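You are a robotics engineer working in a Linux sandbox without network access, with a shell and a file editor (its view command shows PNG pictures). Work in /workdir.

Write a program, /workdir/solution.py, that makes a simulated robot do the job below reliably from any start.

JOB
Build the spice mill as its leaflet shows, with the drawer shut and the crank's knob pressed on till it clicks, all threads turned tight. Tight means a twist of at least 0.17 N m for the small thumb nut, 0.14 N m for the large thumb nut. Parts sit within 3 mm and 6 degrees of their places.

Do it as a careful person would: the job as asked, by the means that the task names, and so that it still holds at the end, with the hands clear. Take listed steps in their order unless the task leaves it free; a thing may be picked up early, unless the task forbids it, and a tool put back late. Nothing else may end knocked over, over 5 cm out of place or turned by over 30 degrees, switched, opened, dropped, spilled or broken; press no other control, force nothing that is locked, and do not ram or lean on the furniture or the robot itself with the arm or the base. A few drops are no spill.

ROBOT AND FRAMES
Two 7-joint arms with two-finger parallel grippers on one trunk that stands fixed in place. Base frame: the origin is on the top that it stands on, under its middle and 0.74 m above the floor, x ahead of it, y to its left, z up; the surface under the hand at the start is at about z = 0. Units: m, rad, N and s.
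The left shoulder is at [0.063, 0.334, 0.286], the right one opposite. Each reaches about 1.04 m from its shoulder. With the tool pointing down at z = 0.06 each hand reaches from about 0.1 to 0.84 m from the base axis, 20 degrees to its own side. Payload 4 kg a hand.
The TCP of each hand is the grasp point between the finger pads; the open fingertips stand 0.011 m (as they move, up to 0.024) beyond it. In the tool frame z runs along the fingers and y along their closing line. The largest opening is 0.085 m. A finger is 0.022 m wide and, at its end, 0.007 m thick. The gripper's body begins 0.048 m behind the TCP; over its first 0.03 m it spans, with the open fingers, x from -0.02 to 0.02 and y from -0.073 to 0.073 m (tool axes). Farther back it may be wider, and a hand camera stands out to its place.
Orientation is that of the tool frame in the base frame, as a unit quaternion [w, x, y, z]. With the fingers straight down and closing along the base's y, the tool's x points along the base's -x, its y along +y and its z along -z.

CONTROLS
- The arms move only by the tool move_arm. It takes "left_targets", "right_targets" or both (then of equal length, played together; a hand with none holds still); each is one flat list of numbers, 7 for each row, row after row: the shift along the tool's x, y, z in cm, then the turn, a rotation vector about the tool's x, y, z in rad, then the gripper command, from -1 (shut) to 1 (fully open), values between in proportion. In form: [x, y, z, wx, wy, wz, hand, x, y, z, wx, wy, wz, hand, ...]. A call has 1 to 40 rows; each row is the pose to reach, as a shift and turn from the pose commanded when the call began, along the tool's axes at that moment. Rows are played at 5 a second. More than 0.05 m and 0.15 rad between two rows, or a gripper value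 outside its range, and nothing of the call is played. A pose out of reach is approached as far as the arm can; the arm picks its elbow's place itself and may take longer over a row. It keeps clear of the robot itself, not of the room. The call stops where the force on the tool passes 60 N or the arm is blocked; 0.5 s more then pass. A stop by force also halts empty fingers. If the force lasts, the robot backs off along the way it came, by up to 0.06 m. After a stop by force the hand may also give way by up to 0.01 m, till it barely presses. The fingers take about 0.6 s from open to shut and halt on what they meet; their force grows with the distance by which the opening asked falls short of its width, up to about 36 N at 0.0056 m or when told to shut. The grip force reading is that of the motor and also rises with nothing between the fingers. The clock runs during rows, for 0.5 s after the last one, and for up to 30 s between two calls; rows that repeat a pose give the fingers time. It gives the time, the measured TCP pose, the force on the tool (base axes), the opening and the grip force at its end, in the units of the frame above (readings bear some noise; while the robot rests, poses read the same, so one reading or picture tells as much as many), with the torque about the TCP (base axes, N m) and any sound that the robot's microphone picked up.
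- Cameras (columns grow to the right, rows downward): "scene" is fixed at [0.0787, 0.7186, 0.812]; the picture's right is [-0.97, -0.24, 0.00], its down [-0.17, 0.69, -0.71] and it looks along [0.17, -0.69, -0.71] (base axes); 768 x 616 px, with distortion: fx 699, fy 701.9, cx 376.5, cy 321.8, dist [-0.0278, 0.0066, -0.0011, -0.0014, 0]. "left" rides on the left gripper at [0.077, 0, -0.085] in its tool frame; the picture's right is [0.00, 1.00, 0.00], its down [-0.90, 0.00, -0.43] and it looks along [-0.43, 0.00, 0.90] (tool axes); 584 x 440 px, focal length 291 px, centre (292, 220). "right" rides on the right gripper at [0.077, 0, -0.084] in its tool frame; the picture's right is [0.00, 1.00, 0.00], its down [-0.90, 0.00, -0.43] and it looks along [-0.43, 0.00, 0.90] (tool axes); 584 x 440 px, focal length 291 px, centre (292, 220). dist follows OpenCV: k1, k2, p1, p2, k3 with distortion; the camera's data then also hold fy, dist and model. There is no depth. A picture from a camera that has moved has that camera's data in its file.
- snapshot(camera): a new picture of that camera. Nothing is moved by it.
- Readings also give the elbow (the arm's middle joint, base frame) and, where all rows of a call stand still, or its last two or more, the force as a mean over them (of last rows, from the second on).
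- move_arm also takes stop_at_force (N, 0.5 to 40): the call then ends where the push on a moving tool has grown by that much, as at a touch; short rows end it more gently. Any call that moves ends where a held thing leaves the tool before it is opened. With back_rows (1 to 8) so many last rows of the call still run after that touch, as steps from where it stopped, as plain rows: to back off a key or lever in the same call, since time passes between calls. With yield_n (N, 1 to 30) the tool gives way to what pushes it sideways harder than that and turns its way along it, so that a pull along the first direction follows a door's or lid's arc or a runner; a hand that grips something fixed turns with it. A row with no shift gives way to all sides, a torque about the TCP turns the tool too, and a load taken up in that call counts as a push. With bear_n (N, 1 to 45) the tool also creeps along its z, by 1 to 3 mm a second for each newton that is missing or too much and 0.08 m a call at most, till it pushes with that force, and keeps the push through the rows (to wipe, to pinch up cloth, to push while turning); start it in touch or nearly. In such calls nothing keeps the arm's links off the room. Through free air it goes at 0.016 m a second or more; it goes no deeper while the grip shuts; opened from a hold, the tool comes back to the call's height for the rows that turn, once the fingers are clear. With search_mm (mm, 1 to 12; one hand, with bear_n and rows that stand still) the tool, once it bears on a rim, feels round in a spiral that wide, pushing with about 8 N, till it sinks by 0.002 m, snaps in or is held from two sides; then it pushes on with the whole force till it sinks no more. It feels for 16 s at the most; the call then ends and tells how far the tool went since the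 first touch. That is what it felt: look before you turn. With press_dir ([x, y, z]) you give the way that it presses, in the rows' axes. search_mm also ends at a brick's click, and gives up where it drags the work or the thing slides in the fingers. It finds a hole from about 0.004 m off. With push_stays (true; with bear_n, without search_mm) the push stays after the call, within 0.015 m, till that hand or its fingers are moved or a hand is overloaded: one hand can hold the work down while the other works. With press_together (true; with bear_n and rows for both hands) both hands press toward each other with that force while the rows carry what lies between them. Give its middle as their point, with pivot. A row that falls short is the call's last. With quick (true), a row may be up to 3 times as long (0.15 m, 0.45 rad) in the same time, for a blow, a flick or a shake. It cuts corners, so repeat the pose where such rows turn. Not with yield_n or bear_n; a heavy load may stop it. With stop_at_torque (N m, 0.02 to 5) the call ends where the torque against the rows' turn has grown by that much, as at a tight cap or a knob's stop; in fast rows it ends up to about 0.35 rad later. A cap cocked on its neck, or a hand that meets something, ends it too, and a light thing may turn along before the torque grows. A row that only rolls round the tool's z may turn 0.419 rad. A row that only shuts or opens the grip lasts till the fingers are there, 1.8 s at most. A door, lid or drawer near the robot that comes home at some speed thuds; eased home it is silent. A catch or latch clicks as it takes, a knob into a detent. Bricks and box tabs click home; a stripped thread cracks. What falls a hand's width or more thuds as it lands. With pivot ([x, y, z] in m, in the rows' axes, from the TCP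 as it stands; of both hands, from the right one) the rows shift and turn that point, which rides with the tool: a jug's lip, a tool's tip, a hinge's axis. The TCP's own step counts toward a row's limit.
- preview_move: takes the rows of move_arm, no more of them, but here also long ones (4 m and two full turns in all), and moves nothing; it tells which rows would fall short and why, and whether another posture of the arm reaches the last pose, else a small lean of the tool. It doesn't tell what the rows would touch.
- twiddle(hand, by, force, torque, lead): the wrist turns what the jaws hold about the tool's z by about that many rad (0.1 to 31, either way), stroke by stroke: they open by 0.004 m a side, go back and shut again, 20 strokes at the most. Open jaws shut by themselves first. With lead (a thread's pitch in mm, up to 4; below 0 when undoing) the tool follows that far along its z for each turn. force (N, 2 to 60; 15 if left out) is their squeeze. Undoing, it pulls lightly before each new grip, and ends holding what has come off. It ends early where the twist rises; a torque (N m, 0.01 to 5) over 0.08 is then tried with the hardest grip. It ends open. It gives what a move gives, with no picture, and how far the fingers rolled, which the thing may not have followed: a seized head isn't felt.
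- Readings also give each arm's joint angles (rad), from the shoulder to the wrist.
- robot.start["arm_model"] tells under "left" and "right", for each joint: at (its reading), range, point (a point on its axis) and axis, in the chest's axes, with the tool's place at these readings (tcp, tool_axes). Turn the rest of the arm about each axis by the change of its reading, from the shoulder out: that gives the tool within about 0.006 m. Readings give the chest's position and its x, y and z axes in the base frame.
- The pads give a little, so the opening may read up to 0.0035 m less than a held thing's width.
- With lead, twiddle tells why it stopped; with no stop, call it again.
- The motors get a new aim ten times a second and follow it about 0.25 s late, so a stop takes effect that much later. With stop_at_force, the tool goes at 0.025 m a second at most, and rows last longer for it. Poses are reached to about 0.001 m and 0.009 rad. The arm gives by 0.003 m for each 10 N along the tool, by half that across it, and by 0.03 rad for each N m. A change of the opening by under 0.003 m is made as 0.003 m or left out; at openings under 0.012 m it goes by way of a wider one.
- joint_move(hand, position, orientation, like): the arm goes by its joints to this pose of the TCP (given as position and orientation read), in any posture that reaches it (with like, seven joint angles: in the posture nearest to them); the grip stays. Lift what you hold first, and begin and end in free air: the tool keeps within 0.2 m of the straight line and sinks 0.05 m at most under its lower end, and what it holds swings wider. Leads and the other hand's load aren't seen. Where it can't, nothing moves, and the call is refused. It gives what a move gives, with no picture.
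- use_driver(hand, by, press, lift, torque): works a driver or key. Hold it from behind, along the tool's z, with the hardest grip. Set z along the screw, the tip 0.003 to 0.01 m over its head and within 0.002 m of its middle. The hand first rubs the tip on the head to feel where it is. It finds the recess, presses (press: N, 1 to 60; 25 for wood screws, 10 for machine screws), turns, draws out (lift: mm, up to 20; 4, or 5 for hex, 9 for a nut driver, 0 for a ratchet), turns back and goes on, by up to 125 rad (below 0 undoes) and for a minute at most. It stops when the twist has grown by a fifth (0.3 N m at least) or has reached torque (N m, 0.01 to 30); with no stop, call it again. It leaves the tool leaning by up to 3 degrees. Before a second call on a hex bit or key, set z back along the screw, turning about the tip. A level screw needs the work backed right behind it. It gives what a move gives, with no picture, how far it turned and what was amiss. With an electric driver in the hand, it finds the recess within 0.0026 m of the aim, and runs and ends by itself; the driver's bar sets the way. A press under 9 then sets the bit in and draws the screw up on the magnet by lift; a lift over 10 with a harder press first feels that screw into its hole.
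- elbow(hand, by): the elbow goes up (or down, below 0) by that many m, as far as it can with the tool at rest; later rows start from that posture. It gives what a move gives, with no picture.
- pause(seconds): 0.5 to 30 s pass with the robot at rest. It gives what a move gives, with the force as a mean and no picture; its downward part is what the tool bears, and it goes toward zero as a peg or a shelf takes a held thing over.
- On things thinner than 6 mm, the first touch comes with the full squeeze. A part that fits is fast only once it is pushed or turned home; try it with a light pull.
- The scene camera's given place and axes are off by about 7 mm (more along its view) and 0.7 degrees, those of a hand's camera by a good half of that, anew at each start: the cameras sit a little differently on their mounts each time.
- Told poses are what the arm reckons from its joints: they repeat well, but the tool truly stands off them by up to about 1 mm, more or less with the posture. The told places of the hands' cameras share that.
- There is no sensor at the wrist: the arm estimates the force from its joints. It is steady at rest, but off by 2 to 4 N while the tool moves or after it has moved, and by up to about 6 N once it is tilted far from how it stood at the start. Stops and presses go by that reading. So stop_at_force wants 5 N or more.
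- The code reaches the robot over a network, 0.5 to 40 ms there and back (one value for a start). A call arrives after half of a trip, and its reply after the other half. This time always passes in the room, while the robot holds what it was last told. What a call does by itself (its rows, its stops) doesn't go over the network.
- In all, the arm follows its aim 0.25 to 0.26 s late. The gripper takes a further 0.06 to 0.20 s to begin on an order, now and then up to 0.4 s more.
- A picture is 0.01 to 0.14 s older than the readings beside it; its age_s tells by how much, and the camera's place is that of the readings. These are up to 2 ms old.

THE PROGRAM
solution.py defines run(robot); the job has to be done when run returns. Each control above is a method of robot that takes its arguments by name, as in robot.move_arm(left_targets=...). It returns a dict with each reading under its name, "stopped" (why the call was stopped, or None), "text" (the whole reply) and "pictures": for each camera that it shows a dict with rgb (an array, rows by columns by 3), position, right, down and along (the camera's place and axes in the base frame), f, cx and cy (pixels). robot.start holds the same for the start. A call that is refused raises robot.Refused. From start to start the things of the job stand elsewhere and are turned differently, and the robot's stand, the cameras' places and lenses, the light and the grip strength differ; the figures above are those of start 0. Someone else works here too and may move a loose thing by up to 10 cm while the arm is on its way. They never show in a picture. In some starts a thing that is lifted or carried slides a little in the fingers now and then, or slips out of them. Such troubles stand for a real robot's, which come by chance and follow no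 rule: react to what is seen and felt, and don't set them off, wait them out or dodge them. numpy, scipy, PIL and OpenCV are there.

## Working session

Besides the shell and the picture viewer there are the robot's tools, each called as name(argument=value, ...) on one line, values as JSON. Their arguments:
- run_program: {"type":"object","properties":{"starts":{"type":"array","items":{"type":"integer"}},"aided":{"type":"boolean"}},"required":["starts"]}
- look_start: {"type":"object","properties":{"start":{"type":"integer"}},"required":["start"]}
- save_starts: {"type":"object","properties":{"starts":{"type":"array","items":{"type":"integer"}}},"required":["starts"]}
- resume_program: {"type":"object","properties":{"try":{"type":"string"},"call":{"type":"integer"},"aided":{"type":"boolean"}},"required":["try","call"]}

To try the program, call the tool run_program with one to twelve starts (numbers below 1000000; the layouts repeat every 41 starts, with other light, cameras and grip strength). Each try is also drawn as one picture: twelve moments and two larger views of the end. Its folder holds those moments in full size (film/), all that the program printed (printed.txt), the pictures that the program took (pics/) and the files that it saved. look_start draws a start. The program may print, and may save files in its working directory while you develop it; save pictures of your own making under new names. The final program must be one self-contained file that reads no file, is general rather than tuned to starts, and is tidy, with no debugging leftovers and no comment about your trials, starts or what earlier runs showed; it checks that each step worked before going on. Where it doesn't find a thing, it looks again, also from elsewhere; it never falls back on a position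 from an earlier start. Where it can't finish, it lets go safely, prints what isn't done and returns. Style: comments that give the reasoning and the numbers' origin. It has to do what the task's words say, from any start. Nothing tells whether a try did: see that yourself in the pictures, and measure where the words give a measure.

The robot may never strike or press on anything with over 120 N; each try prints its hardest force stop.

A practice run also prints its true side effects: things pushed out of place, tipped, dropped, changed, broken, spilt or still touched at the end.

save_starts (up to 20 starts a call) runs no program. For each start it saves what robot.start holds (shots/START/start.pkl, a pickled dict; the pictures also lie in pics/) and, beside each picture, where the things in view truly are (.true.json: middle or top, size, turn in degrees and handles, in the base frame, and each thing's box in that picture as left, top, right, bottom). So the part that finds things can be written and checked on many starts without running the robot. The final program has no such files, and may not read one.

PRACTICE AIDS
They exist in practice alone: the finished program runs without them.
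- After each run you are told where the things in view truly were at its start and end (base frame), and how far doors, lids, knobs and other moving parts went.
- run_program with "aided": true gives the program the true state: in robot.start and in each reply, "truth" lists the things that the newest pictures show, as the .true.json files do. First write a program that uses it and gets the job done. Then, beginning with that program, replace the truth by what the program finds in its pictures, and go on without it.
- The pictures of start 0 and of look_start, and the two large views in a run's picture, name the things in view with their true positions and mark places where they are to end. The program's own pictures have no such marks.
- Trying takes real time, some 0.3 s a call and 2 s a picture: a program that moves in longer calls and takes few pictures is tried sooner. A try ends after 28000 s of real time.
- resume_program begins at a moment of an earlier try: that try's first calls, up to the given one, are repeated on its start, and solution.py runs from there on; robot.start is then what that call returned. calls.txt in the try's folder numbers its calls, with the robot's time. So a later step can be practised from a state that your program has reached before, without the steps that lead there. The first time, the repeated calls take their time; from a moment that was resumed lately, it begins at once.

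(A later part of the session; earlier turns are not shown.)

```bash
cd /workdir && cat src/60_arm.py src/70_job.py
```

```text
# ---------------------------------------------------------------- the arm

class Mishap(Exception):
    """Something went wrong that another try may put right."""


class Slip(Mishap):
    """The part has left the fingers."""


def hand_pose(reply, hand):
    w, x, y, z = reply[hand + '_orientation']
    return Pose(reply[hand + '_position'], Rotation.from_quat([x, y, z, w]).as_matrix())


def joint_target(tool, joints):
    """The arguments of joint_move for a pose and a posture."""
    x, y, z, w = Rotation.from_matrix(tool.R).as_quat().tolist()
    return {'position': tool.p.tolist(), 'orientation': [w, x, y, z], 'like': joints.tolist()}


class Arm:
    """The right arm. Rows count from the commanded pose, which `aim` keeps track of."""

    def __init__(self, robot):
        self.robot, self.reply = robot, robot.start
        self.aim, self.opening, self.heard = self.pose, 0.085, ''

    @property
    def pose(self):
        return hand_pose(self.reply, 'right')

    @property
    def gap(self):
        return self.reply['right_finger_gap']

    @property
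    def joints(self):
        return self.reply['right_joint angles']

    @property
    def wound_up(self):
        """Whether rows have left the arm in a posture far from the one that plans count on."""
        planned = posture(self.pose)
        return planned is None or np.abs(planned - self.joints).max() > 1.5

    def call(self, control, **arguments):
        """Use one of the robot's controls; gives why it stopped, or an empty string."""
        try:
            self.reply = getattr(self.robot, control)(**arguments)
        except self.robot.Refused as refusal:
            raise Mishap(f'{control} was refused: {refusal}') from refusal
        self.aim = self.pose
        self.heard += str(self.reply.get('heard') or '')
        stopped = self.reply['stopped'] or ''
        if 'left the tool' in stopped or 'shut on nothing' in stopped:
            raise Slip(stopped)
        return stopped

    def picture(self):
        return self.robot.snapshot(camera='right')['pictures']['right']

    def follow(self, poses, **options):
        """Play poses as rows, in as few calls as will do; says whether a touch ended them."""
        while poses:
            start, back = self.aim, self.aim.inverse()
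            # A rotation vector is ambiguous near half a turn, so a call stays under that.
            n = next((i for i, pose in enumerate(poses[:40]) if start.angle_to(pose) > 2.5), 40)
            part, poses = poses[:max(n, 1)], poses[max(n, 1):]
            rows = [np.r_[100 * step.p, rot_vector(step.R), self.opening / 0.0425 - 1]
                    for step in (back * pose for pose in part)]
            stopped = self.call('move_arm', right_targets=np.ravel(rows).tolist(), **options)
            if 'as much as was asked' in stopped:
                # The aim now lies on the rows' line, as far along as the tool got.
                nearest = min(part, key=lambda pose: norm(pose.p - self.pose.p))
                along = part[-1].p - ([start] + part)[-2].p
                along /= norm(along) + 1e-9
                self.aim = nearest.shifted(along * (along @ (self.pose.p - nearest.p)))
                return True
            if 'bear_n' not in options:
                if stopped:
                    raise Mishap(stopped)
                self.aim = part[-1]
        return False

    def move(self, poses):
        """Go through free air. Counting from the measured pose takes out what error there is."""
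        for way in (poses, poses[-1:]):
            self.aim = self.pose
            rows = [row for a, b in zip([self.aim] + way, way) for row in glide(a, b)]
            self.follow(rows + rows[-1:])
            if self.is_at(poses[-1]):
                return
            if norm(self.pose.p - poses[-1].p) > 0.02 or self.pose.angle_to(poses[-1]) > 0.2:
                break
        raise Mishap('the hand fell short')

    def is_at(self, tool):
        return norm(self.pose.p - tool.p) < 3.5 * MM and self.pose.angle_to(tool) < 0.03

    def feel(self, goal, force):
        """Go straight to `goal`, the last 6 mm slowly; says whether something stopped the hand."""
        along = goal.p - self.aim.p
        near = goal.shifted(-along * min(1, 6 * MM / (norm(along) + 1e-9)))
        return self.follow(glide(self.aim, near, 5 * MM) + glide(near, goal, 1.5 * MM), stop_at_force=force)

    def bear(self, force, poses=None, way=-UP, **options):
        """Creep on until the hand pushes with this force, while it stands or goes through poses."""
        self.aim = self.pose
        self.follow(poses or [self.aim] * 8, bear_n=force, press_dir=(way @ self.aim.R).tolist(), **options)

    def stir(self):
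        """Bear down lightly and wobble twice round, to slide a part off a ledge on its rod."""
        here = self.pose
        rounds = [here.turned(0.012 * np.cross(heading(a), UP)).shifted(MM * heading(a))
                  for a in np.arange(1, 17) * PI / 4]
        self.bear(7, rounds + [here])

    def push_to(self, goal):
        """Push toward `goal` with up to 45 N, for which the aim has to lead the hand by 15 mm."""
        if not self.follow(glide(self.aim, goal.raised(-15 * MM), 1.5 * MM), stop_at_force=40):
            self.follow([self.pose])    # ease off, or the hand would lunge when it lets go

    def screw(self, by, torque, pitch):
        """Turn on what is between the jaws; says whether the twist rose to `torque`."""
        stopped = self.call('twiddle', hand='right', by=by, force=15, torque=torque, lead=pitch)
        return 'torque asked for' in stopped

    def jaws(self, opening):
        self.opening = opening
        self.follow([self.aim])

    def jump(self, tool):
        """Take the hand from one hub to another by its joints.

        Rows let the elbow wander off over time; this brings it back up.
        """
        try:
            self.call('joint_move', hand='right', **joint_target(tool, posture(tool)))
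        except Mishap:
            pass        # then rows have to do
        if not self.is_at(tool):
            ways = [glide(self.pose, tool, long_way=long_way) for long_way in (False, True)]
            self.move(min(ways, key=lambda way: sum(posture(pose) is None for pose in way)))

    def park_the_other(self):
        """Swing the left arm out to the left, clear of the work and of the right arm."""
        for place, yaw in (((0.25, 0.6, 0.45), 0), ((0.12, 0.66, 0.45), 2.14), ((0.3, 0.6, 0.42), PI)):
            tool = tool_pose(place, yaw)
            try:
                self.call('joint_move', hand='left', **joint_target(tool, posture(tool, SHOULDER * (1, -1, 1))))
            except Mishap:
                continue
            if norm(hand_pose(self.reply, 'left').p - tool.p) < 0.05:
                return
        raise Trouble('the left arm can not be moved out of the way')


# ---------------------------------------------------------------- the job

class Job:
    """Builds the mill, one seat after the other."""

    TRIES = 20          # moves for one seat, those that only make room included
    LOOK = 0.06         # how far over a grasp the hand stops for a picture

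    def __init__(self, robot):
        self.arm, self.scene = Arm(robot), Scene()
        self.move = None            # the move under way
        self.held = None            # the part's pose in the tool frame while it is in the hand
        self.seated, self.finished = {}, []
        self.crank_sighted = False

    def build(self):
        follow_ups = {DrawerSeat: [self.shut_drawer], NutSeat: [self.tighten],
                      KnobSeat: [self.press_knob, self.straighten_crank]}
        self.look_round()
        for seat in SEATS:
            self.persist(self.place, seat)
            for step in follow_ups.get(type(seat), []):
                self.persist(step, seat)
            self.finished.append(seat)
        self.retreat()

    def persist(self, step, seat):
        """Repeat a step until it says that it is done, recovering from what goes wrong."""
        last = 'too much was in the way'
        for _ in range(self.TRIES):
            try:
                self.recover()
                if step(seat):
                    return
            except Mishap as mishap:
                last = mishap
                self.note(mishap)
        raise Trouble(f'the {seat.kind.name} did not go on: {last}')

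    # ---- looking

    def look(self):
        return View(self.arm.picture(), self.scene.camera, self.arm.gap)

    def look_from(self, x, y, yaw, z=0.3):
        """A picture with the hand upright and wide open, as near to this pose as it can stand."""
        out = vec(x, y, 0) - SHOULDER * (1, 1, 0)
        farthest = np.sqrt(0.7 ** 2 - (z + HAND - SHOULDER[2]) ** 2)
        place = SHOULDER * (1, 1, 0) + out / norm(out) * np.clip(norm(out), 0.2, farthest) + z * UP
        stands = (tool_pose(place, yaw + turn) for turn in (0, 0.15, -0.15, 0.3, -0.3))
        self.arm.jaws(0.085)
        self.arm.jump(next(tool for tool in stands if reachable([tool])))
        return self.look()

    def survey(self, turn=0.0):
        """Six pictures that cover the table: three that look ahead and three that look back."""
        y = self.scene.mill.pose.p[1]
        stands = [(0.48, 0.25, 0), (0.49, 0, 0), (0.47, -0.22, 0),
                  (0.25, -0.25, PI), (0.25, 0, PI), (0.24, 0.27, PI)]
        return [self.look_from(x, y + aside, yaw + turn) for x, aside, yaw in stands]

    def look_round(self):
        """Find the mill, calibrate the camera on it, and find the room and the parts."""
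        arm, scene = self.arm, self.scene
        arm.park_the_other()
        arm.jaws(0.085)
        views = [self.look()]
        for yaw in (0.6, -0.6, PI / 2, -PI / 2):
            if scene.find_mill(views[-1]):
                break
            views = [self.look_from(0.32, -0.28, yaw, z=0.42)]
        if not (scene.mill or scene.find_mill(views[-1])):
            raise Trouble('the mill is not to be seen')
        # The hand may start over the counter: it stays high until it is over the mill.
        views.append(self.look_from(*scene.mill.pose.p[:2], np.copysign(0.5, -arm.joints[6]), z=0.42))
        for turn in (0, 0.5):
            views += self.survey(turn)
            if scene.calibrate(views) and scene.find_room(views):
                break
        else:
            raise Trouble('the mill and its surroundings can not be made out')
        for part in scene.parts:
            scene.locate(part, views, scene.zone(LAID_OUT))
        scene.find_strays(views)

    def hunt(self, part):
        """Look for a lost part: round its last place from three sides, then all over the table."""
        scene, views = self.scene, []
        zone = scene.zone(LAID_OUT + 0.12)      # it may have been moved by 10 cm
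        if part.pose:
            near = [np.clip((at - 0.17, at + 0.17), *ends) for at, ends in zip(part.middle, zone)]
            turn = -np.copysign(PI / 2, self.arm.joints[6])     # away from the wrist's nearer end
            for yaw in self.arm.pose.yaw + turn * np.arange(3):
                x, y, _ = part.middle - 0.08 * heading(yaw)
                x, y = np.clip(x, 0.22, 0.49), max(y, scene.counter + 0.13)
                views.append(self.look_from(x, y, yaw))
                if len(views) > 1 and scene.locate(part, views, near, SEEN + DOUBT):
                    return True
        part.fell = True
        for turn in (0.3, -0.6):
            views += self.survey(turn)
            if scene.locate(part, views, zone):
                return True
            part.refuted = []   # it may just have been hidden from the closer look
        return False

    # ---- putting a part on its seat

    def place(self, seat):
        """Make one move toward having a part on this seat; says whether it is there now."""
        if isinstance(seat, KnobSeat) and not self.crank_sighted:
            self.sight_crank()
        for part in self.scene.parts:
            # One that isn't needed yet may still turn up, once the table is emptier.
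            if part.state == Part.LOST and (part.kind is seat.kind or not part.missed):
                part.missed = not self.hunt(part)
                if part.over is seat and not part.missed and self.take_as_seated(part, part.pose):
                    return True
        self.carry_out(self.next_move(seat))
        return seat in self.seated

    def next_move(self, seat):
        """The move to the seat if it is free, else the move that makes it possible."""
        scene = self.scene
        parts = [part for part in scene.loose() if part.kind is seat.kind]
        if not parts:
            raise Trouble(f'the {seat.kind.name} is not to be found')
        direct = sorted(filter(None, (Planner(scene, part).to_seat(seat) for part in parts)),
                        key=lambda move: move.cost)
        if direct and not direct[0].blockers:
            return direct[0]
        if direct:
            return self.way_out(direct[0].blockers, [direct[0].room], parts, seat)
        return self.way_out((), [], parts, seat)

    def way_out(self, blockers, needed, wanted=(), seat=None):
        """A move that gets a part out of the room that is `needed`, or a wanted one to a better place.

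        Where yet other parts are in the way of such a move, it is their turn first.
        """
        scene = self.scene
        queue = [part for part in scene.parts if part in blockers] + list(wanted)
        front = [scene.mill.pose((x, 0, 0)) for x in (0, -0.08, -0.14)]
        for part in queue:
            planner, shun = Planner(scene, part), front + [p.middle for p in wanted if p is not part]
            move = planner.to_table(shun, seat) if part in wanted else planner.to_table(shun, needed=needed)
            if move and not move.blockers:
                return move
            if move:
                queue += [p for p in scene.parts if p in move.blockers and p not in queue]
                needed = needed + [move.room]
        part = queue[0]     # perhaps it was mistaken, or is gone by now
        part.state = Part.LOST
        part.refuted.append(part.middle)
        raise Mishap(f'there is no way to take the {part.kind.name}')

    def carry_out(self, move):
        self.move = move
        if self.pick(move):
            self.arm.move(move.way_over)
            if not move.seat:
                self.set_down(move.goal)
            elif isinstance(move.seat, DrawerSeat):
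                self.slide_in(move.seat, move.goal)
            else:
                self.thread_on(move.seat, move.goal)

    def pick(self, move):
        """Take the part after a close look; says no if that look showed it to be elsewhere."""
        arm, scene, part, grasp = self.arm, self.scene, move.part, move.grasp
        arm.jump(move.way_in[0])
        arm.opening = grasp.hold.opening
        above = grasp.tool.at_height(min(grasp.tool.p[2] + self.LOOK, move.way_in[-1].p[2]))
< truncated lines 334-399 >
... it does.

        Says whether something stopped it in the last stretch.
        """
        arm, start, way = self.arm, self.arm.aim, seat.way(self.scene)
        catches = seat.catches - seat.short

        def left():
            return (goal.p - self.holding().p) @ way

        def tool(distance):
            return aim.shifted(-way * distance) * self.held.inverse()

        aim, retries = goal, list(seat.retries)
        for _ in range(len(retries) + 2 * len(catches)):
            touched = arm.follow([tool(d) for d in feeding_steps(left(), catches)], stop_at_force=7)
            caught = left()
            if caught < min(4 * MM, catches.min() / 2):
                return touched
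            if seat.spiral(caught):
                arm.bear(9, way=way, search_mm=seat.spiral(caught))
                if caught - left() < 1.5 * MM and way[2]:
                    arm.stir()
            if caught - left() > 1.5 * MM:      # past it: go on where the part has found its way
                aim = aim.shifted(self.holding().p + way * left() - aim.p)
            elif caught < seat.snug:
                return True
            elif retries:       # back over the last catch, and offer it a little differently
                aim = goal * retries.pop(0)
                back = 4 * MM + max(left(), min(catches[catches > left() - 3 * MM], default=0))
                arm.move([arm.pose.shifted(way * (left() - back)), tool(back)])
            else:
                break
        arm.follow(glide(arm.aim, start, 0.01))
        raise Mishap(f'the {seat.kind.name} stays caught')

    def thread_on(self, seat, goal):
        """Lower the held part over its rod, stud or pin, and let it go there."""
        arm = self.arm
        self.take_aim(goal.raised(seat.hover()))
        arm.heard = ''      # a knob with a light catch may click as early as this
        self.crank_sighted = False
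        if self.feed(seat, goal.raised(seat.short)) and seat.snug:
            arm.push_to(arm.aim.raised(goal.p[2] - self.holding().p[2] - 2 * MM))
        if seat.kind is CRANK:      # it went on as the square stood, and now turns that
            pose = self.holding()
            arm.move([arm.pose.turned(wrap(goal.yaw - pose.yaw) * UP, pose.p)])
        if isinstance(seat, NutSeat):
            self.start_thread(seat)
        self.let_go()
        self.check_seat(seat)

    def start_thread(self, seat):
        """Give the nut its first turn in one grip, and try it with a light pull."""
        arm = self.arm
        for _ in range(2):
            arm.bear(4, [arm.pose * Pose(R=rot_z(seat.FIRST_TURN / 24 * i)) for i in range(1, 13)])
        if not arm.follow(glide(arm.aim, arm.aim.raised(6 * MM), 0.5 * MM), stop_at_force=8):
            arm.move(glide(arm.aim, self.move.tool.at_height(arm.aim.p[2] + 0.01), long_way=True))
            raise Mishap('the thread did not take')

    def slide_in(self, seat, goal):
        """Bring the drawer down in front of the mill and feed it in until it lies there by itself."""
        arm = self.arm
        self.take_aim(goal.raised(0.04))
        if arm.feel(goal * self.held.inverse(), 10):
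            raise Mishap('something stands in front of the mill')
        self.feed(seat, seat.stages(goal)[-1])
        arm.feel(arm.aim.raised(MM - seat.LIFT), 6)
        self.let_go()
        self.check_seat(seat)

    def set_down(self, goal):
        """Put the held part on the table."""
        tool, part = goal * self.held.inverse(), self.move.part
        self.arm.move([tool.raised(0.03)])
        if self.arm.feel(tool, 8):
            self.arm.bear(5)            # after a touch the hand backs off by some millimetres
        part.fell = bool(goal(part.kind.points)[:, 2].min() > 3 * MM)
        self.let_go()
        part.pose = goal.raised(-goal(part.kind.points)[:, 2].min())
        quality, pose = self.scene.refit(part, [self.look()])
        part.state, part.pose = (Part.LOOSE, pose) if quality > SEEN else (Part.LOST, part.pose)
        part.failed, part.refuted = [], []

    def let_go(self):
        """Open the jaws and rise until the camera sees the part."""
        part = self.move.part
        if self.held:
            part.pose = self.holding()
        part.state, self.held = Part.LOST, None     # until a picture shows it
        self.arm.jaws(self.move.grasp.hold.opening)
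        self.lift(0.02)
        self.arm.move([self.arm.aim.raised(0.03)])

    def check_seat(self, seat):
        """See whether the part that was just let go is on its seat.

        One picture tells little about heights. So it can bear out what the hand has felt, but
        where it doesn't, the part counts as lost and is looked for from several sides.
        """
        part = self.move.part
        quality, pose = self.scene.along_seat(part, seat, [self.look()])
        part.fell, part.over = True, seat
        if quality > FELT:
            self.take_as_seated(part, pose)

    def take_as_seated(self, part, pose):
        """Count a part as mounted if it is seen on the seat over which it was; says if it is."""
        seat = part.over
        short, aside = seat.offsets(self.scene, pose)
        if aside < 3 * MM and short < seat.slack and pose.R[2, 2] > 0.99:
            part.pose, part.state = Pose(seat.pose(self.scene).p, pose.R), Part.MOUNTED
            self.seated[seat] = part
        return seat in self.seated

    # ---- pushing home

    def reach_for(self, part, tips, stances, gap=0):
        """Bring the fingertips over the first of these places, standing so that all are in reach.

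        Gives the tool's poses for them, or None if something had to be put aside first.
        """
        planner, options = Planner(self.scene, part), []
        for angles in stances:
            tool = tool_pose((0, 0, 0), *angles)
            tools = [tool.shifted(tip - fingertip(gap) * tool.R[:, 2]) for tip in tips]
            costs, blockers = zip(*(planner.hand_cost(tool, gap) for tool in tools))
            options.append((sum(costs), set().union(*blockers), tools))
        for cost, blockers, tools in sorted(options, key=lambda option: option[0]):
            path = cost < np.inf and planner.way_in(tools[0], gap)
            if path and blockers:
                self.carry_out(self.way_out(blockers, [tool(gripper(gap).points) for tool in tools]))
                return None
            if path:
                self.arm.jump(path[0])
                self.arm.opening = gap
                self.arm.move(path + [tools[0].raised(0.045)])
                return tools
        raise Trouble(f'there is no way to reach the {part.kind.name}')

    def shut_drawer(self, seat):
        """Push the drawer's knob with the pads' sides, gently and then firmly, until it is flush."""
        arm, scene, part = self.arm, self.scene, self.seated[seat]
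        home, way = seat.pose(scene), seat.way(scene)
        shut = home(vec(-46, 0, 17) * MM) - way * PAD_HALF      # the tips pass the knob's middle by 4 mm
        stances = itertools.product(home.yaw + np.r_[spread(0.3, 0.15), PI + spread(0.3, 0.15)], [0], spread(0.8, 0.2))
        tools = self.reach_for(part, [shut - way * (seat.slack + 0.008), shut], stances)
        if not tools:
            return False
        start, end = tools
        if arm.feel(start, 10):
            raise Mishap('something stands in front of the drawer')
        for force in (12, 25, 40):
            arm.feel(end.shifted(way * (1 + 0.3 * force) * MM), force)
            if (arm.pose.p - end.p) @ way > -3 * MM:
                break
        arm.follow(glide(arm.aim, arm.aim.shifted(-0.02 * way), 0.01))
        arm.move([arm.aim.raised(0.08)])
        arm.jaws(0.06)
        if self.standing_off(seat) > 2 * MM:
            raise Mishap('the drawer is not shut')
        return True

    def standing_off(self, seat):
        """How far a picture from here shows the part on this seat to be short of it."""
        scene, part = self.scene, self.seated[seat]
        shape = DRAWER_KNOB if part.kind is DRAWER else part.kind
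        quality, pose = scene.along_seat(part, seat, [self.look()], shape)
        if quality < FELT:
            raise Mishap(f'the {part.kind.name} is not to be seen on its seat')
        return seat.offsets(scene, pose)[0]

    def tighten(self, seat):
        """Turn a nut down until the wrist feels the twist that is asked for."""
        arm, hold = self.arm, seat.kind.holds[0]
        tools = self.reach_for(self.seated[seat], [seat.pose(self.scene)(hold.floor * UP)],
                               [[yaw] for yaw in headings(24)], hold.opening)
        if not tools:
            return False
        if arm.feel(tools[0].raised(seat.short - MM), 10):
            raise Mishap('the fingers met something on their way down')
        tight = False
        for _ in range(4):      # a call lasts a minute and makes some 15 of the 33 rad that are left
            if not tight and arm.screw(25, seat.torque, seat.pitch):
                # The wrist's feel is good to 0.05 N m, so the nut gets more and is then tried again.
                arm.screw(0.6, 1.6 * seat.torque, seat.pitch)
                tight = arm.screw(0.5, seat.torque, seat.pitch)
        self.lift(0.02)
        unwound = arm.pose * Pose(R=rot_z(0.6 * arm.joints[6]))     # from the wrist's end stop
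        arm.move([unwound.at_height(tools[0].p[2] + 0.045)])
        if not tight or self.standing_off(seat) > 1.5 * MM:
            raise Mishap(f'the {seat.kind.name} is not tight')
        return True

    def sight_crank(self):
        """See where the crank points now: it turns easily, and any touch may have swung it."""
        scene, crank = self.scene, self.scene.crank
        x, y, _ = scene.mill.pose((0, -0.05, 0))
        views = [self.look_from(x - 0.05 * np.cos(yaw), y, yaw, z=0.29) for yaw in (0, PI)]
        poses = [crank.pose.turned(yaw * UP) for yaw in spread(PI, 0.02)]
        pose = max(poses, key=lambda pose: scan(CRANK, pose, np.zeros((1, 3)), views, [v.open for v in views]))
        swing = np.r_[np.cross(UP, pose(CRANK.middle) - pose.p), UP]       # about the rod
        pose = fit(CRANK, pose, views, scene.things(crank), 0.05 * swing[None], (3, 2, 1.5))
        if match(CRANK, pose, views, scene.things(crank))[0] < SEEN:
            raise Mishap('the crank is not to be seen')
        crank.pose, self.crank_sighted = Pose(crank.pose.p, pose.R), True

    def press_knob(self, seat):
        """Press on the knob's top, harder and harder, until it clicks."""
        arm, part = self.arm, self.seated[seat]
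        top = seat.pose(self.scene)(KNOB.height * UP)
        tools = self.reach_for(part, [top], [[yaw] for yaw in headings(24)])
        if not tools:
            return False
        arm.feel(tools[0].raised(-4 * MM), 6)
        for force in (20, 32, 45):
            arm.bear(force)
            if 'snap' in arm.heard:
                break
        self.lift(0.03)
        if 'snap' not in arm.heard:
            raise Trouble('the knob does not click')
        return True

    def straighten_crank(self, seat):
        """Close the jaws round the knob's place: they lead the crank to point along the mill."""
        arm, scene, hold = self.arm, self.scene, KNOB.holds[0]
        knob = seat.pose(scene)
        place = knob.turned(np.clip(-scene.crank_swing, -0.25, 0.25) * UP, scene.mill.pose.p)
        gap = hold.opening + 2 * (norm(place.p - knob.p) + 2 * MM)
        tools = self.reach_for(self.seated[seat], [place(hold.floor * UP)],
                               [[yaw] for yaw in place.yaw + headings(2)], gap)
        if not tools:
            return False
        if arm.feel(tools[0], 10):
            self.lift(0.02)     # the knob isn't where it was thought to be
        else:
            for opening in [*np.arange(gap, hold.width, -5 * MM)[1:], hold.width - MM, gap]:
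                arm.jaws(opening)
        self.retreat()
        self.sight_crank()
        self.seated[seat].pose = seat.pose(scene)
        return abs(scene.crank_swing) < 0.025   # 2 mm at the knob

    # ---- getting out of a mishap

    def note(self, mishap):
        """Learn from what went wrong."""
        if self.move:
            part, seat = self.move.part, self.move.seat
            if not isinstance(mishap, Slip):
                part.failed.append(self.move.grasp.tool)
            elif self.held:
                part.pose, part.state, part.fell = self.arm.pose * self.held, Part.LOST, True
                part.refuted, self.held = [], None
                if seat and seat.offsets(self.scene, part.pose)[1] < 0.025:     # the ring's bore
                    part.over = seat

    def recover(self):
        """Put a part that is still in the hand back where it came from, and go to the hub."""
        arm, move = self.arm, self.move
        if self.held:
            path = [move.grasp.tool] + move.way_over + [move.tool]
            here = min(range(len(path)), key=lambda i: norm(path[i].p - arm.pose.p) + 0.1 * path[i].angle_to(arm.pose))
            here = max(min(here, len(path) - 2), 1)
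            if arm.wound_up and arm.pose.p[2] > 0.25:
                arm.jump(path[here].raised(0.05))   # on such a move the hand may sink by 0.05 m
            arm.move(path[here:0:-1])
            self.set_down(move.grasp.tool * move.grasp.held)
            move.part.failed.append(move.grasp.tool)
        elif move and arm.opening < move.grasp.hold.opening:
            arm.jaws(move.grasp.hold.opening)
        elif arm.gap < arm.opening - 3 * MM:    # a control that broke off has left the jaws shut
            arm.jaws(arm.opening)
        self.move = None
        self.retreat()

    def retreat(self):
        arm = self.arm
        if norm(hub(self.scene, arm.pose).p[2:] - arm.pose.p[2:]) > 0.005 or tilt_of(arm.pose) > 0.02:
            path = Planner(self.scene).way_up(arm.pose, gripper(arm.gap).points) or [arm.pose.raised(0.1)]
            arm.move(path + glide(path[-1], upright(path[-1])))


def feeding_steps(distance, catches):
    """The distances from the goal at which rows end: 5 mm apart, but 1 mm near a catch or the goal."""
    steps = []
    while distance > 0:
        ahead = min(distance - catch for catch in [*catches, 0] if distance - catch > -3 * MM)
        distance -= np.clip(ahead - 5 * MM, MM, 5 * MM)
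        steps.append(distance)
    return steps + [-0.5 * MM]


def run(robot):
    job = Job(robot)
    try:
        job.build()
    except (Trouble, Mishap) as trouble:
        print('Stopped:', trouble)
        print('Not done:', ', '.join(seat.kind.name for seat in SEATS if seat not in job.finished))
        with contextlib.suppress(Trouble, Mishap):
            if job.scene.counter is not None:
                job.recover()
        with contextlib.suppress(Mishap):
            if job.held:    # there was no way back: it is set down on whatever is under it
                job.arm.feel(job.arm.pose.at_height(0), 8)
                job.let_go()
```

```bash
cd /workdir && for s in 33 36 5; do echo == $s; grep -E "MISHAP|HUNT|^MOVE|LAY" runs/031_start$s/log.txt | cut -c1-200 | uniq -c | head -70; done
```

```text
== 33
      1 MOVE drawer seat cost 1.87 hold 55.4 from [533.2, -163.8, 37.8] yaw 2.843 lean 0.000 to [268.5, -207.5, 53.3] yaw -0.001 lean 0.000
      1 LAY lower burr 1.57
      1 MOVE lower burr ASIDE cost 1.83 hold 45.0 from [193.9, -136.3, 24.6] yaw -1.571 lean -0.800 to [232.1, -7.6, 34.0] yaw -0.000 lean 0.771
      1 HUNT lower burr [207.1, -12.1, 22.5] yaw 0.002 up [1.0, 0.002, 0.0]
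      1 MOVE lower burr ASIDE cost 2.03 hold 45.0 from [228.5, -11.9, 33.5] yaw 3.136 lean -0.920 to [494.6, -456.7, 25.4] yaw 1.565 lean 0.651
      1 MOVE lower burr seat cost 1.00 hold 45.0 from [496.0, -465.6, 25.9] yaw 1.571 lean 0.450 to [394.6, -203.5, 92.2] yaw 1.559 lean 0.450
      1 LAY copper bush 1.57
      1 MOVE copper bush ASIDE cost 3.47 hold 18.0 from [262.0, -461.5, 27.6] yaw 3.142 lean -0.650 to [505.8, -448.1, 24.9] yaw 1.047 lean 0.921
      1 HUNT copper bush [492.0, -472.0, 9.0] yaw 1.047 up [0.5, 0.866, 0.0]
      1 HUNT copper bush [503.3, -452.7, 0.0] yaw 0.007 up [0.0, 0.0, 1.0]
      1 MOVE copper bush seat cost 1.18 hold 18.0 from [503.5, -447.3, 28.3] yaw 1.571 lean 0.450 to [394.5, -202.4, 108.6] yaw 1.574 lean 0.450
      1 MOVE upper burr seat cost 0.14 hold 14.0 from [271.4, -376.3, 111.0] yaw 2.158 lean 0.000 to [394.5, -207.6, 192.0] yaw 1.570 lean 0.000
      1 MOVE pillar seat cost 0.11 hold 18.0 from [428.9, -376.4, 41.4] yaw 2.094 lean 0.000 to [394.4, -285.6, 107.7] yaw 2.115 lean 0.000
      1 LAY pillar 1.57
      1 MOVE pillar ASIDE cost 2.30 hold 18.0 from [409.1, -426.6, 41.9] yaw 0.785 lean 0.800 to [226.4, 12.9, 26.6] yaw -2.094 lean -0.771
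      1 HUNT pillar [207.3, -22.6, 9.0] yaw 1.028 up [0.516, 0.856, 0.0]
      1 MOVE pillar seat cost 1.27 hold 18.0 from [226.6, 6.7, 26.4] yaw -2.146 lean -0.800 to [386.0, -114.5, 101.7] yaw 2.093 lean 0.771
      1 HUNT pillar [394.4, -129.8, 66.5] yaw 2.088 up [0.004, 0.004, 1.0]
      1 MOVE burr ring seat cost 1.30 hold 58.0 from [188.1, -270.1, 39.0] yaw -1.833 lean -0.650 to [396.1, -200.9, 105.3] yaw -1.799 lean -0.650
      1 MOVE hopper seat cost 1.18 hold 80.0 from [471.8, 138.3, 44.7] yaw 1.517 lean -0.650 to [397.3, -208.2, 147.2] yaw 2.940 lean -0.650
      1 MOVE washer seat cost 1.32 hold 22.0 from [60.8, -87.5, 28.1] yaw 3.142 lean -0.450 to [395.6, -290.6, 138.7] yaw 1.797 lean -0.450
      1 MOVE washer seat cost 1.18 hold 22.0 from [287.2, -181.9, 28.1] yaw -1.047 lean -0.450 to [393.5, -124.6, 138.7] yaw -1.339 lean -0.450
      1 MOVE small thumb nut seat cost 0.18 hold 23.4 from [280.4, 69.8, 27.7] yaw -1.047 lean 0.000 to [394.4, -285.6, 146.2] yaw -1.039 lean 0.000
      1 LAY small thumb nut 1.57
      1 MOVE small thumb nut ASIDE cost 1.55 hold 23.4 from [348.8, 73.3, 28.2] yaw -0.785 lean 0.800 to [485.2, -409.2, 26.4] yaw -2.094 lean -0.771
      1 HUNT small thumb nut [470.1, -433.0, 11.7] yaw 1.072 up [0.479, 0.878, 0.0]
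      1 MOVE small thumb nut ASIDE cost 1.96 hold 23.4 from [480.4, -413.9, 24.9] yaw 1.080 lean 0.920 to [355.0, 79.2, 27.3] yaw 1.603 lean -0.651
      1 MOVE small thumb nut seat cost 0.20 hold 23.4 from [355.5, 90.9, 27.7] yaw -0.524 lean 0.000 to [394.6, -129.6, 146.2] yaw -0.647 lean 0.000
      1 MOVE lid seat cost 0.05 hold 34.0 from [488.2, -25.6, 34.8] yaw 1.309 lean 0.000 to [394.5, -207.6, 176.8] yaw 1.251 lean 0.000
      1 MOVE crank seat cost 1.07 hold 27.0 from [271.4, -120.0, 27.4] yaw -2.154 lean -0.250 to [394.5, -210.2, 193.4] yaw 1.570 lean -0.250
      1 LAY collar 1.57
      1 MOVE collar ASIDE cost 1.22 hold 26.0 from [369.9, -394.5, 26.1] yaw 2.356 lean -0.800 to [395.4, 63.4, 26.3] yaw 2.618 lean 0.771
      1 HUNT collar [415.2, 43.7, 13.0] yaw 2.658 up [-0.885, 0.465, 0.0]
      1 MOVE collar ASIDE cost 5.62 hold 26.9 from [462.8, -291.6, 35.3] yaw 2.966 lean -0.450 to [264.8, 30.6, 35.3] yaw 2.966 lean -0.450
      1 HUNT collar [456.3, -291.1, 13.0] yaw 2.825 up [-0.95, 0.311, 0.0]
== 36
      1 MOVE drawer seat cost 2.46 hold 6.0 from [291.9, -606.6, 54.5] yaw -2.924 lean 0.000 to [263.8, -507.0, 70.0] yaw 1.570 lean 0.000
      1 LAY lower burr 1.57
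      1 MOVE lower burr ASIDE cost 1.60 hold 45.0 from [366.1, -722.7, 25.5] yaw -2.356 lean -0.650 to [330.8, -757.9, 30.9] yaw 0.524 lean 0.921
      1 HUNT lower burr [311.8, -777.0, 22.5] yaw 0.531 up [0.862, 0.506, 0.0]
      1 MOVE lower burr ASIDE cost 1.65 hold 45.0 from [329.9, -766.3, 33.5] yaw 0.552 lean 0.920 to [369.6, -316.8, 25.4] yaw 1.076 lean -0.651
      1 MISHAP Slip: stopped in row 4 (right hand): the held thing left the tool; the commanded pose is now the measured one
      1 HUNT lower burr [312.9, -776.6, 159.4] yaw -2.595 up [0.854, 0.519, 0.003]
      1 MOVE lower burr ASIDE cost 1.65 hold 45.0 from [325.7, -765.7, 33.5] yaw 0.546 lean 0.920 to [369.5, -316.8, 25.4] yaw 1.069 lean -0.651
      1 MOVE lower burr seat cost 1.25 hold 45.0 from [375.9, -303.2, 25.9] yaw 1.571 lean 0.450 to [394.8, -503.1, 92.2] yaw 1.563 lean 0.450
      1 MOVE copper bush seat cost 1.18 hold 18.0 from [277.6, -688.4, 28.3] yaw 0.524 lean 0.450 to [399.3, -504.6, 108.6] yaw 0.522 lean 0.450
      1 LAY upper burr 1.75
      1 MOVE upper burr ASIDE cost 2.95 hold 14.0 from [213.7, -734.7, 111.5] yaw -1.743 lean -0.800 to [172.9, -727.2, 24.7] yaw 3.142 lean 0.945
      1 HUNT upper burr [281.9, -727.3, 24.9] yaw -3.135 up [-0.985, -0.006, -0.174]
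      1 MOVE upper burr ASIDE cost 2.40 hold 20.0 from [217.8, -723.8, 29.2] yaw -0.060 lean -0.800 to [248.5, -720.3, 62.2] yaw 0.463 lean 0.945
      1 HUNT upper burr [281.6, -727.6, 24.9] yaw 3.081 up [-0.983, 0.059, -0.174]
      1 MOVE upper burr ASIDE cost 2.95 hold 20.0 from [217.7, -724.4, 29.2] yaw 3.092 lean 0.800 to [328.4, -700.2, 62.2] yaw -2.667 lean -0.945
      1 MOVE upper burr seat cost 0.07 hold 14.0 from [314.2, -706.9, 111.0] yaw 2.063 lean 0.000 to [394.8, -507.2, 192.0] yaw 1.570 lean 0.000
      1 LAY pillar 1.57
      1 MOVE pillar ASIDE cost 1.91 hold 18.0 from [517.2, -500.1, 41.9] yaw 1.571 lean -0.800 to [338.4, -707.2, 26.6] yaw -0.000 lean 0.771
      1 HUNT pillar [296.8, -707.2, 9.0] yaw 0.022 up [1.0, 0.022, 0.0]
      1 LAY pillar 1.57
      1 MOVE pillar ASIDE cost 2.07 hold 18.0 from [157.5, -600.5, 41.9] yaw -0.000 lean -0.800 to [238.4, -667.2, 26.6] yaw -0.000 lean 0.771
      1 HUNT pillar [201.4, -662.9, 9.0] yaw 0.027 up [1.0, 0.027, 0.0]
      1 MOVE pillar seat cost 1.10 hold 18.0 from [233.9, -667.2, 26.4] yaw -3.125 lean -0.800 to [382.4, -597.5, 101.7] yaw -2.357 lean 0.771
      1 MOVE pillar seat cost 1.28 hold 18.0 from [333.1, -706.2, 26.4] yaw 0.033 lean 0.800 to [390.4, -412.4, 101.7] yaw -1.310 lean -0.771
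      1 MOVE burr ring seat cost 0.65 hold 58.0 from [473.1, -695.5, 39.0] yaw -2.094 lean 0.650 to [391.6, -513.3, 105.3] yaw -2.055 lean 0.650
      1 MOVE hopper seat cost 0.94 hold 80.0 from [438.5, -202.3, 44.7] yaw -1.506 lean 0.650 to [392.0, -507.8, 147.2] yaw -2.943 lean 0.650
      1 LAY washer 1.57
      1 MOVE washer ASIDE cost 1.55 hold 22.0 from [492.9, -314.1, 26.3] yaw -1.571 lean -0.800 to [514.8, -189.5, 26.4] yaw -1.571 lean 0.771
      1 MISHAP Slip: stopped in row 3 (right hand): the held thing left the tool; the commanded pose is now the measured one
      1 HUNT washer [515.3, -163.2, 29.9] yaw -1.572 up [-0.001, -1.0, 0.0]
      1 LAY washer 1.57
      1 MOVE washer ASIDE cost 2.01 hold 22.0 from [254.4, -256.5, 26.3] yaw 3.142 lean -0.800 to [454.8, -184.9, 26.4] yaw 1.571 lean 0.771
      1 HUNT washer [515.3, -163.2, 29.9] yaw -1.572 up [-0.001, -1.0, 0.0]
      1 HUNT washer [454.1, -212.0, 11.0] yaw 1.537 up [0.033, 0.999, 0.0]
      1 MOVE washer seat cost 1.76 hold 22.0 from [455.3, -198.7, 27.4] yaw 1.546 lean 0.650 to [394.7, -601.6, 123.6] yaw 1.570 lean -0.921
      1 HUNT washer [515.3, -163.2, 29.9] yaw -1.572 up [-0.001, -1.0, 0.0]
== 5
      1 MOVE burr ring ASIDE cost 0.30 hold 58.0 from [223.2, -35.7, 38.4] yaw 2.094 lean 0.250 to [484.9, -235.7, 38.4] yaw 1.571 lean 0.250
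      1 MOVE drawer seat cost 1.79 hold 55.4 from [109.9, 197.5, 40.0] yaw 1.767 lean -0.250 to [217.4, -56.9, 55.5] yaw -0.001 lean -0.250
      1 LAY lower burr 1.57
      1 MOVE lower burr ASIDE cost 2.47 hold 45.0 from [165.1, -194.3, 24.6] yaw 2.356 lean -0.800 to [444.9, -319.5, 34.0] yaw 1.571 lean 0.771
      1 HUNT lower burr [442.1, -345.3, 22.5] yaw 1.568 up [0.003, 1.0, 0.0]
      1 MOVE lower burr ASIDE cost 3.38 hold 45.0 from [442.5, -326.6, 34.6] yaw 1.562 lean 0.800 to [445.0, -325.0, 24.7] yaw -1.580 lean -0.771
      1 MOVE lower burr seat cost 1.01 hold 45.0 from [442.0, -332.7, 25.9] yaw 1.833 lean 0.450 to [343.6, -53.2, 92.2] yaw 1.882 lean 0.450
      1 CANNOT LAY copper bush
      1 MOVE copper bush seat cost 1.18 hold 18.0 from [431.7, -171.0, 28.3] yaw -0.785 lean 0.450 to [348.5, -60.8, 108.6] yaw -0.800 lean 0.450
      1 MOVE upper burr seat cost 0.10 hold 14.0 from [528.2, -317.7, 111.0] yaw 0.732 lean 0.000 to [344.9, -57.1, 192.0] yaw -0.001 lean 0.000
      1 LAY pillar 1.57
      1 MOVE pillar ASIDE cost 2.70 hold 18.0 from [444.4, 42.9, 41.9] yaw 1.571 lean 0.800 to [464.9, -313.4, 26.6] yaw -1.571 lean -0.771
      1 HUNT pillar [466.1, -352.9, 9.0] yaw 1.569 up [0.002, 1.0, 0.0]
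      1 LAY pillar 1.57
      1 MOVE pillar ASIDE cost 3.56 hold 18.0 from [273.5, -196.8, 41.9] yaw 2.356 lean -0.800 to [444.9, 26.6, 26.6] yaw 1.571 lean 0.771
      1 HUNT pillar [441.8, -15.8, 9.0] yaw 1.542 up [0.029, 1.0, 0.0]
      1 MOVE pillar seat cost 1.18 hold 18.0 from [466.4, -320.6, 27.6] yaw 1.673 lean 0.650 to [344.7, -153.6, 99.4] yaw 1.569 lean -0.921
      1 MOVE pillar ASIDE cost 4.22 hold 36.8 from [439.5, 3.0, 28.0] yaw 3.140 lean 0.000 to [464.9, -337.1, 28.0] yaw 3.140 lean -0.000
      1 MOVE pillar seat cost 1.36 hold 18.0 from [465.3, -322.7, 27.6] yaw 1.559 lean 0.650 to [328.9, 30.3, 99.4] yaw -0.525 lean -0.921
      1 LAY burr ring 1.57
      1 MOVE burr ring ASIDE cost 2.05 hold 58.0 from [478.8, -241.2, 39.0] yaw 0.785 lean -0.650 to [444.9, -316.1, 35.9] yaw 1.571 lean 0.921
      1 HUNT burr ring [448.9, -355.6, 29.0] yaw 1.574 up [-0.003, 1.0, 0.0]
      1 MOVE burr ring seat cost 1.09 hold 58.0 from [449.4, -321.3, 38.4] yaw -1.570 lean -0.920 to [347.3, -66.2, 100.2] yaw -1.310 lean 0.651
      1 MOVE hopper seat cost 0.65 hold 80.0 from [347.6, 178.5, 44.7] yaw 2.942 lean 0.650 to [342.1, -56.5, 147.2] yaw 2.940 lean 0.650
      1 MOVE washer seat cost 0.68 hold 22.0 from [203.0, 180.0, 27.7] yaw -1.047 lean 0.250 to [344.8, -137.7, 138.3] yaw -1.557 lean 0.250
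      1 LAY washer 1.57
      1 MOVE washer ASIDE cost 1.63 hold 22.0 from [258.5, 109.0, 26.3] yaw -1.571 lean -0.800 to [256.0, 203.7, 26.4] yaw -1.047 lean 0.771
      1 HUNT washer [243.5, 227.1, 11.0] yaw -1.039 up [0.507, -0.862, 0.0]
      1 MOVE washer seat cost 1.67 hold 22.0 from [251.6, 213.8, 26.3] yaw -1.028 lean 0.800 to [345.0, 36.2, 125.9] yaw -1.572 lean -0.771
     20 MISHAP Mishap: the hand fell short
```

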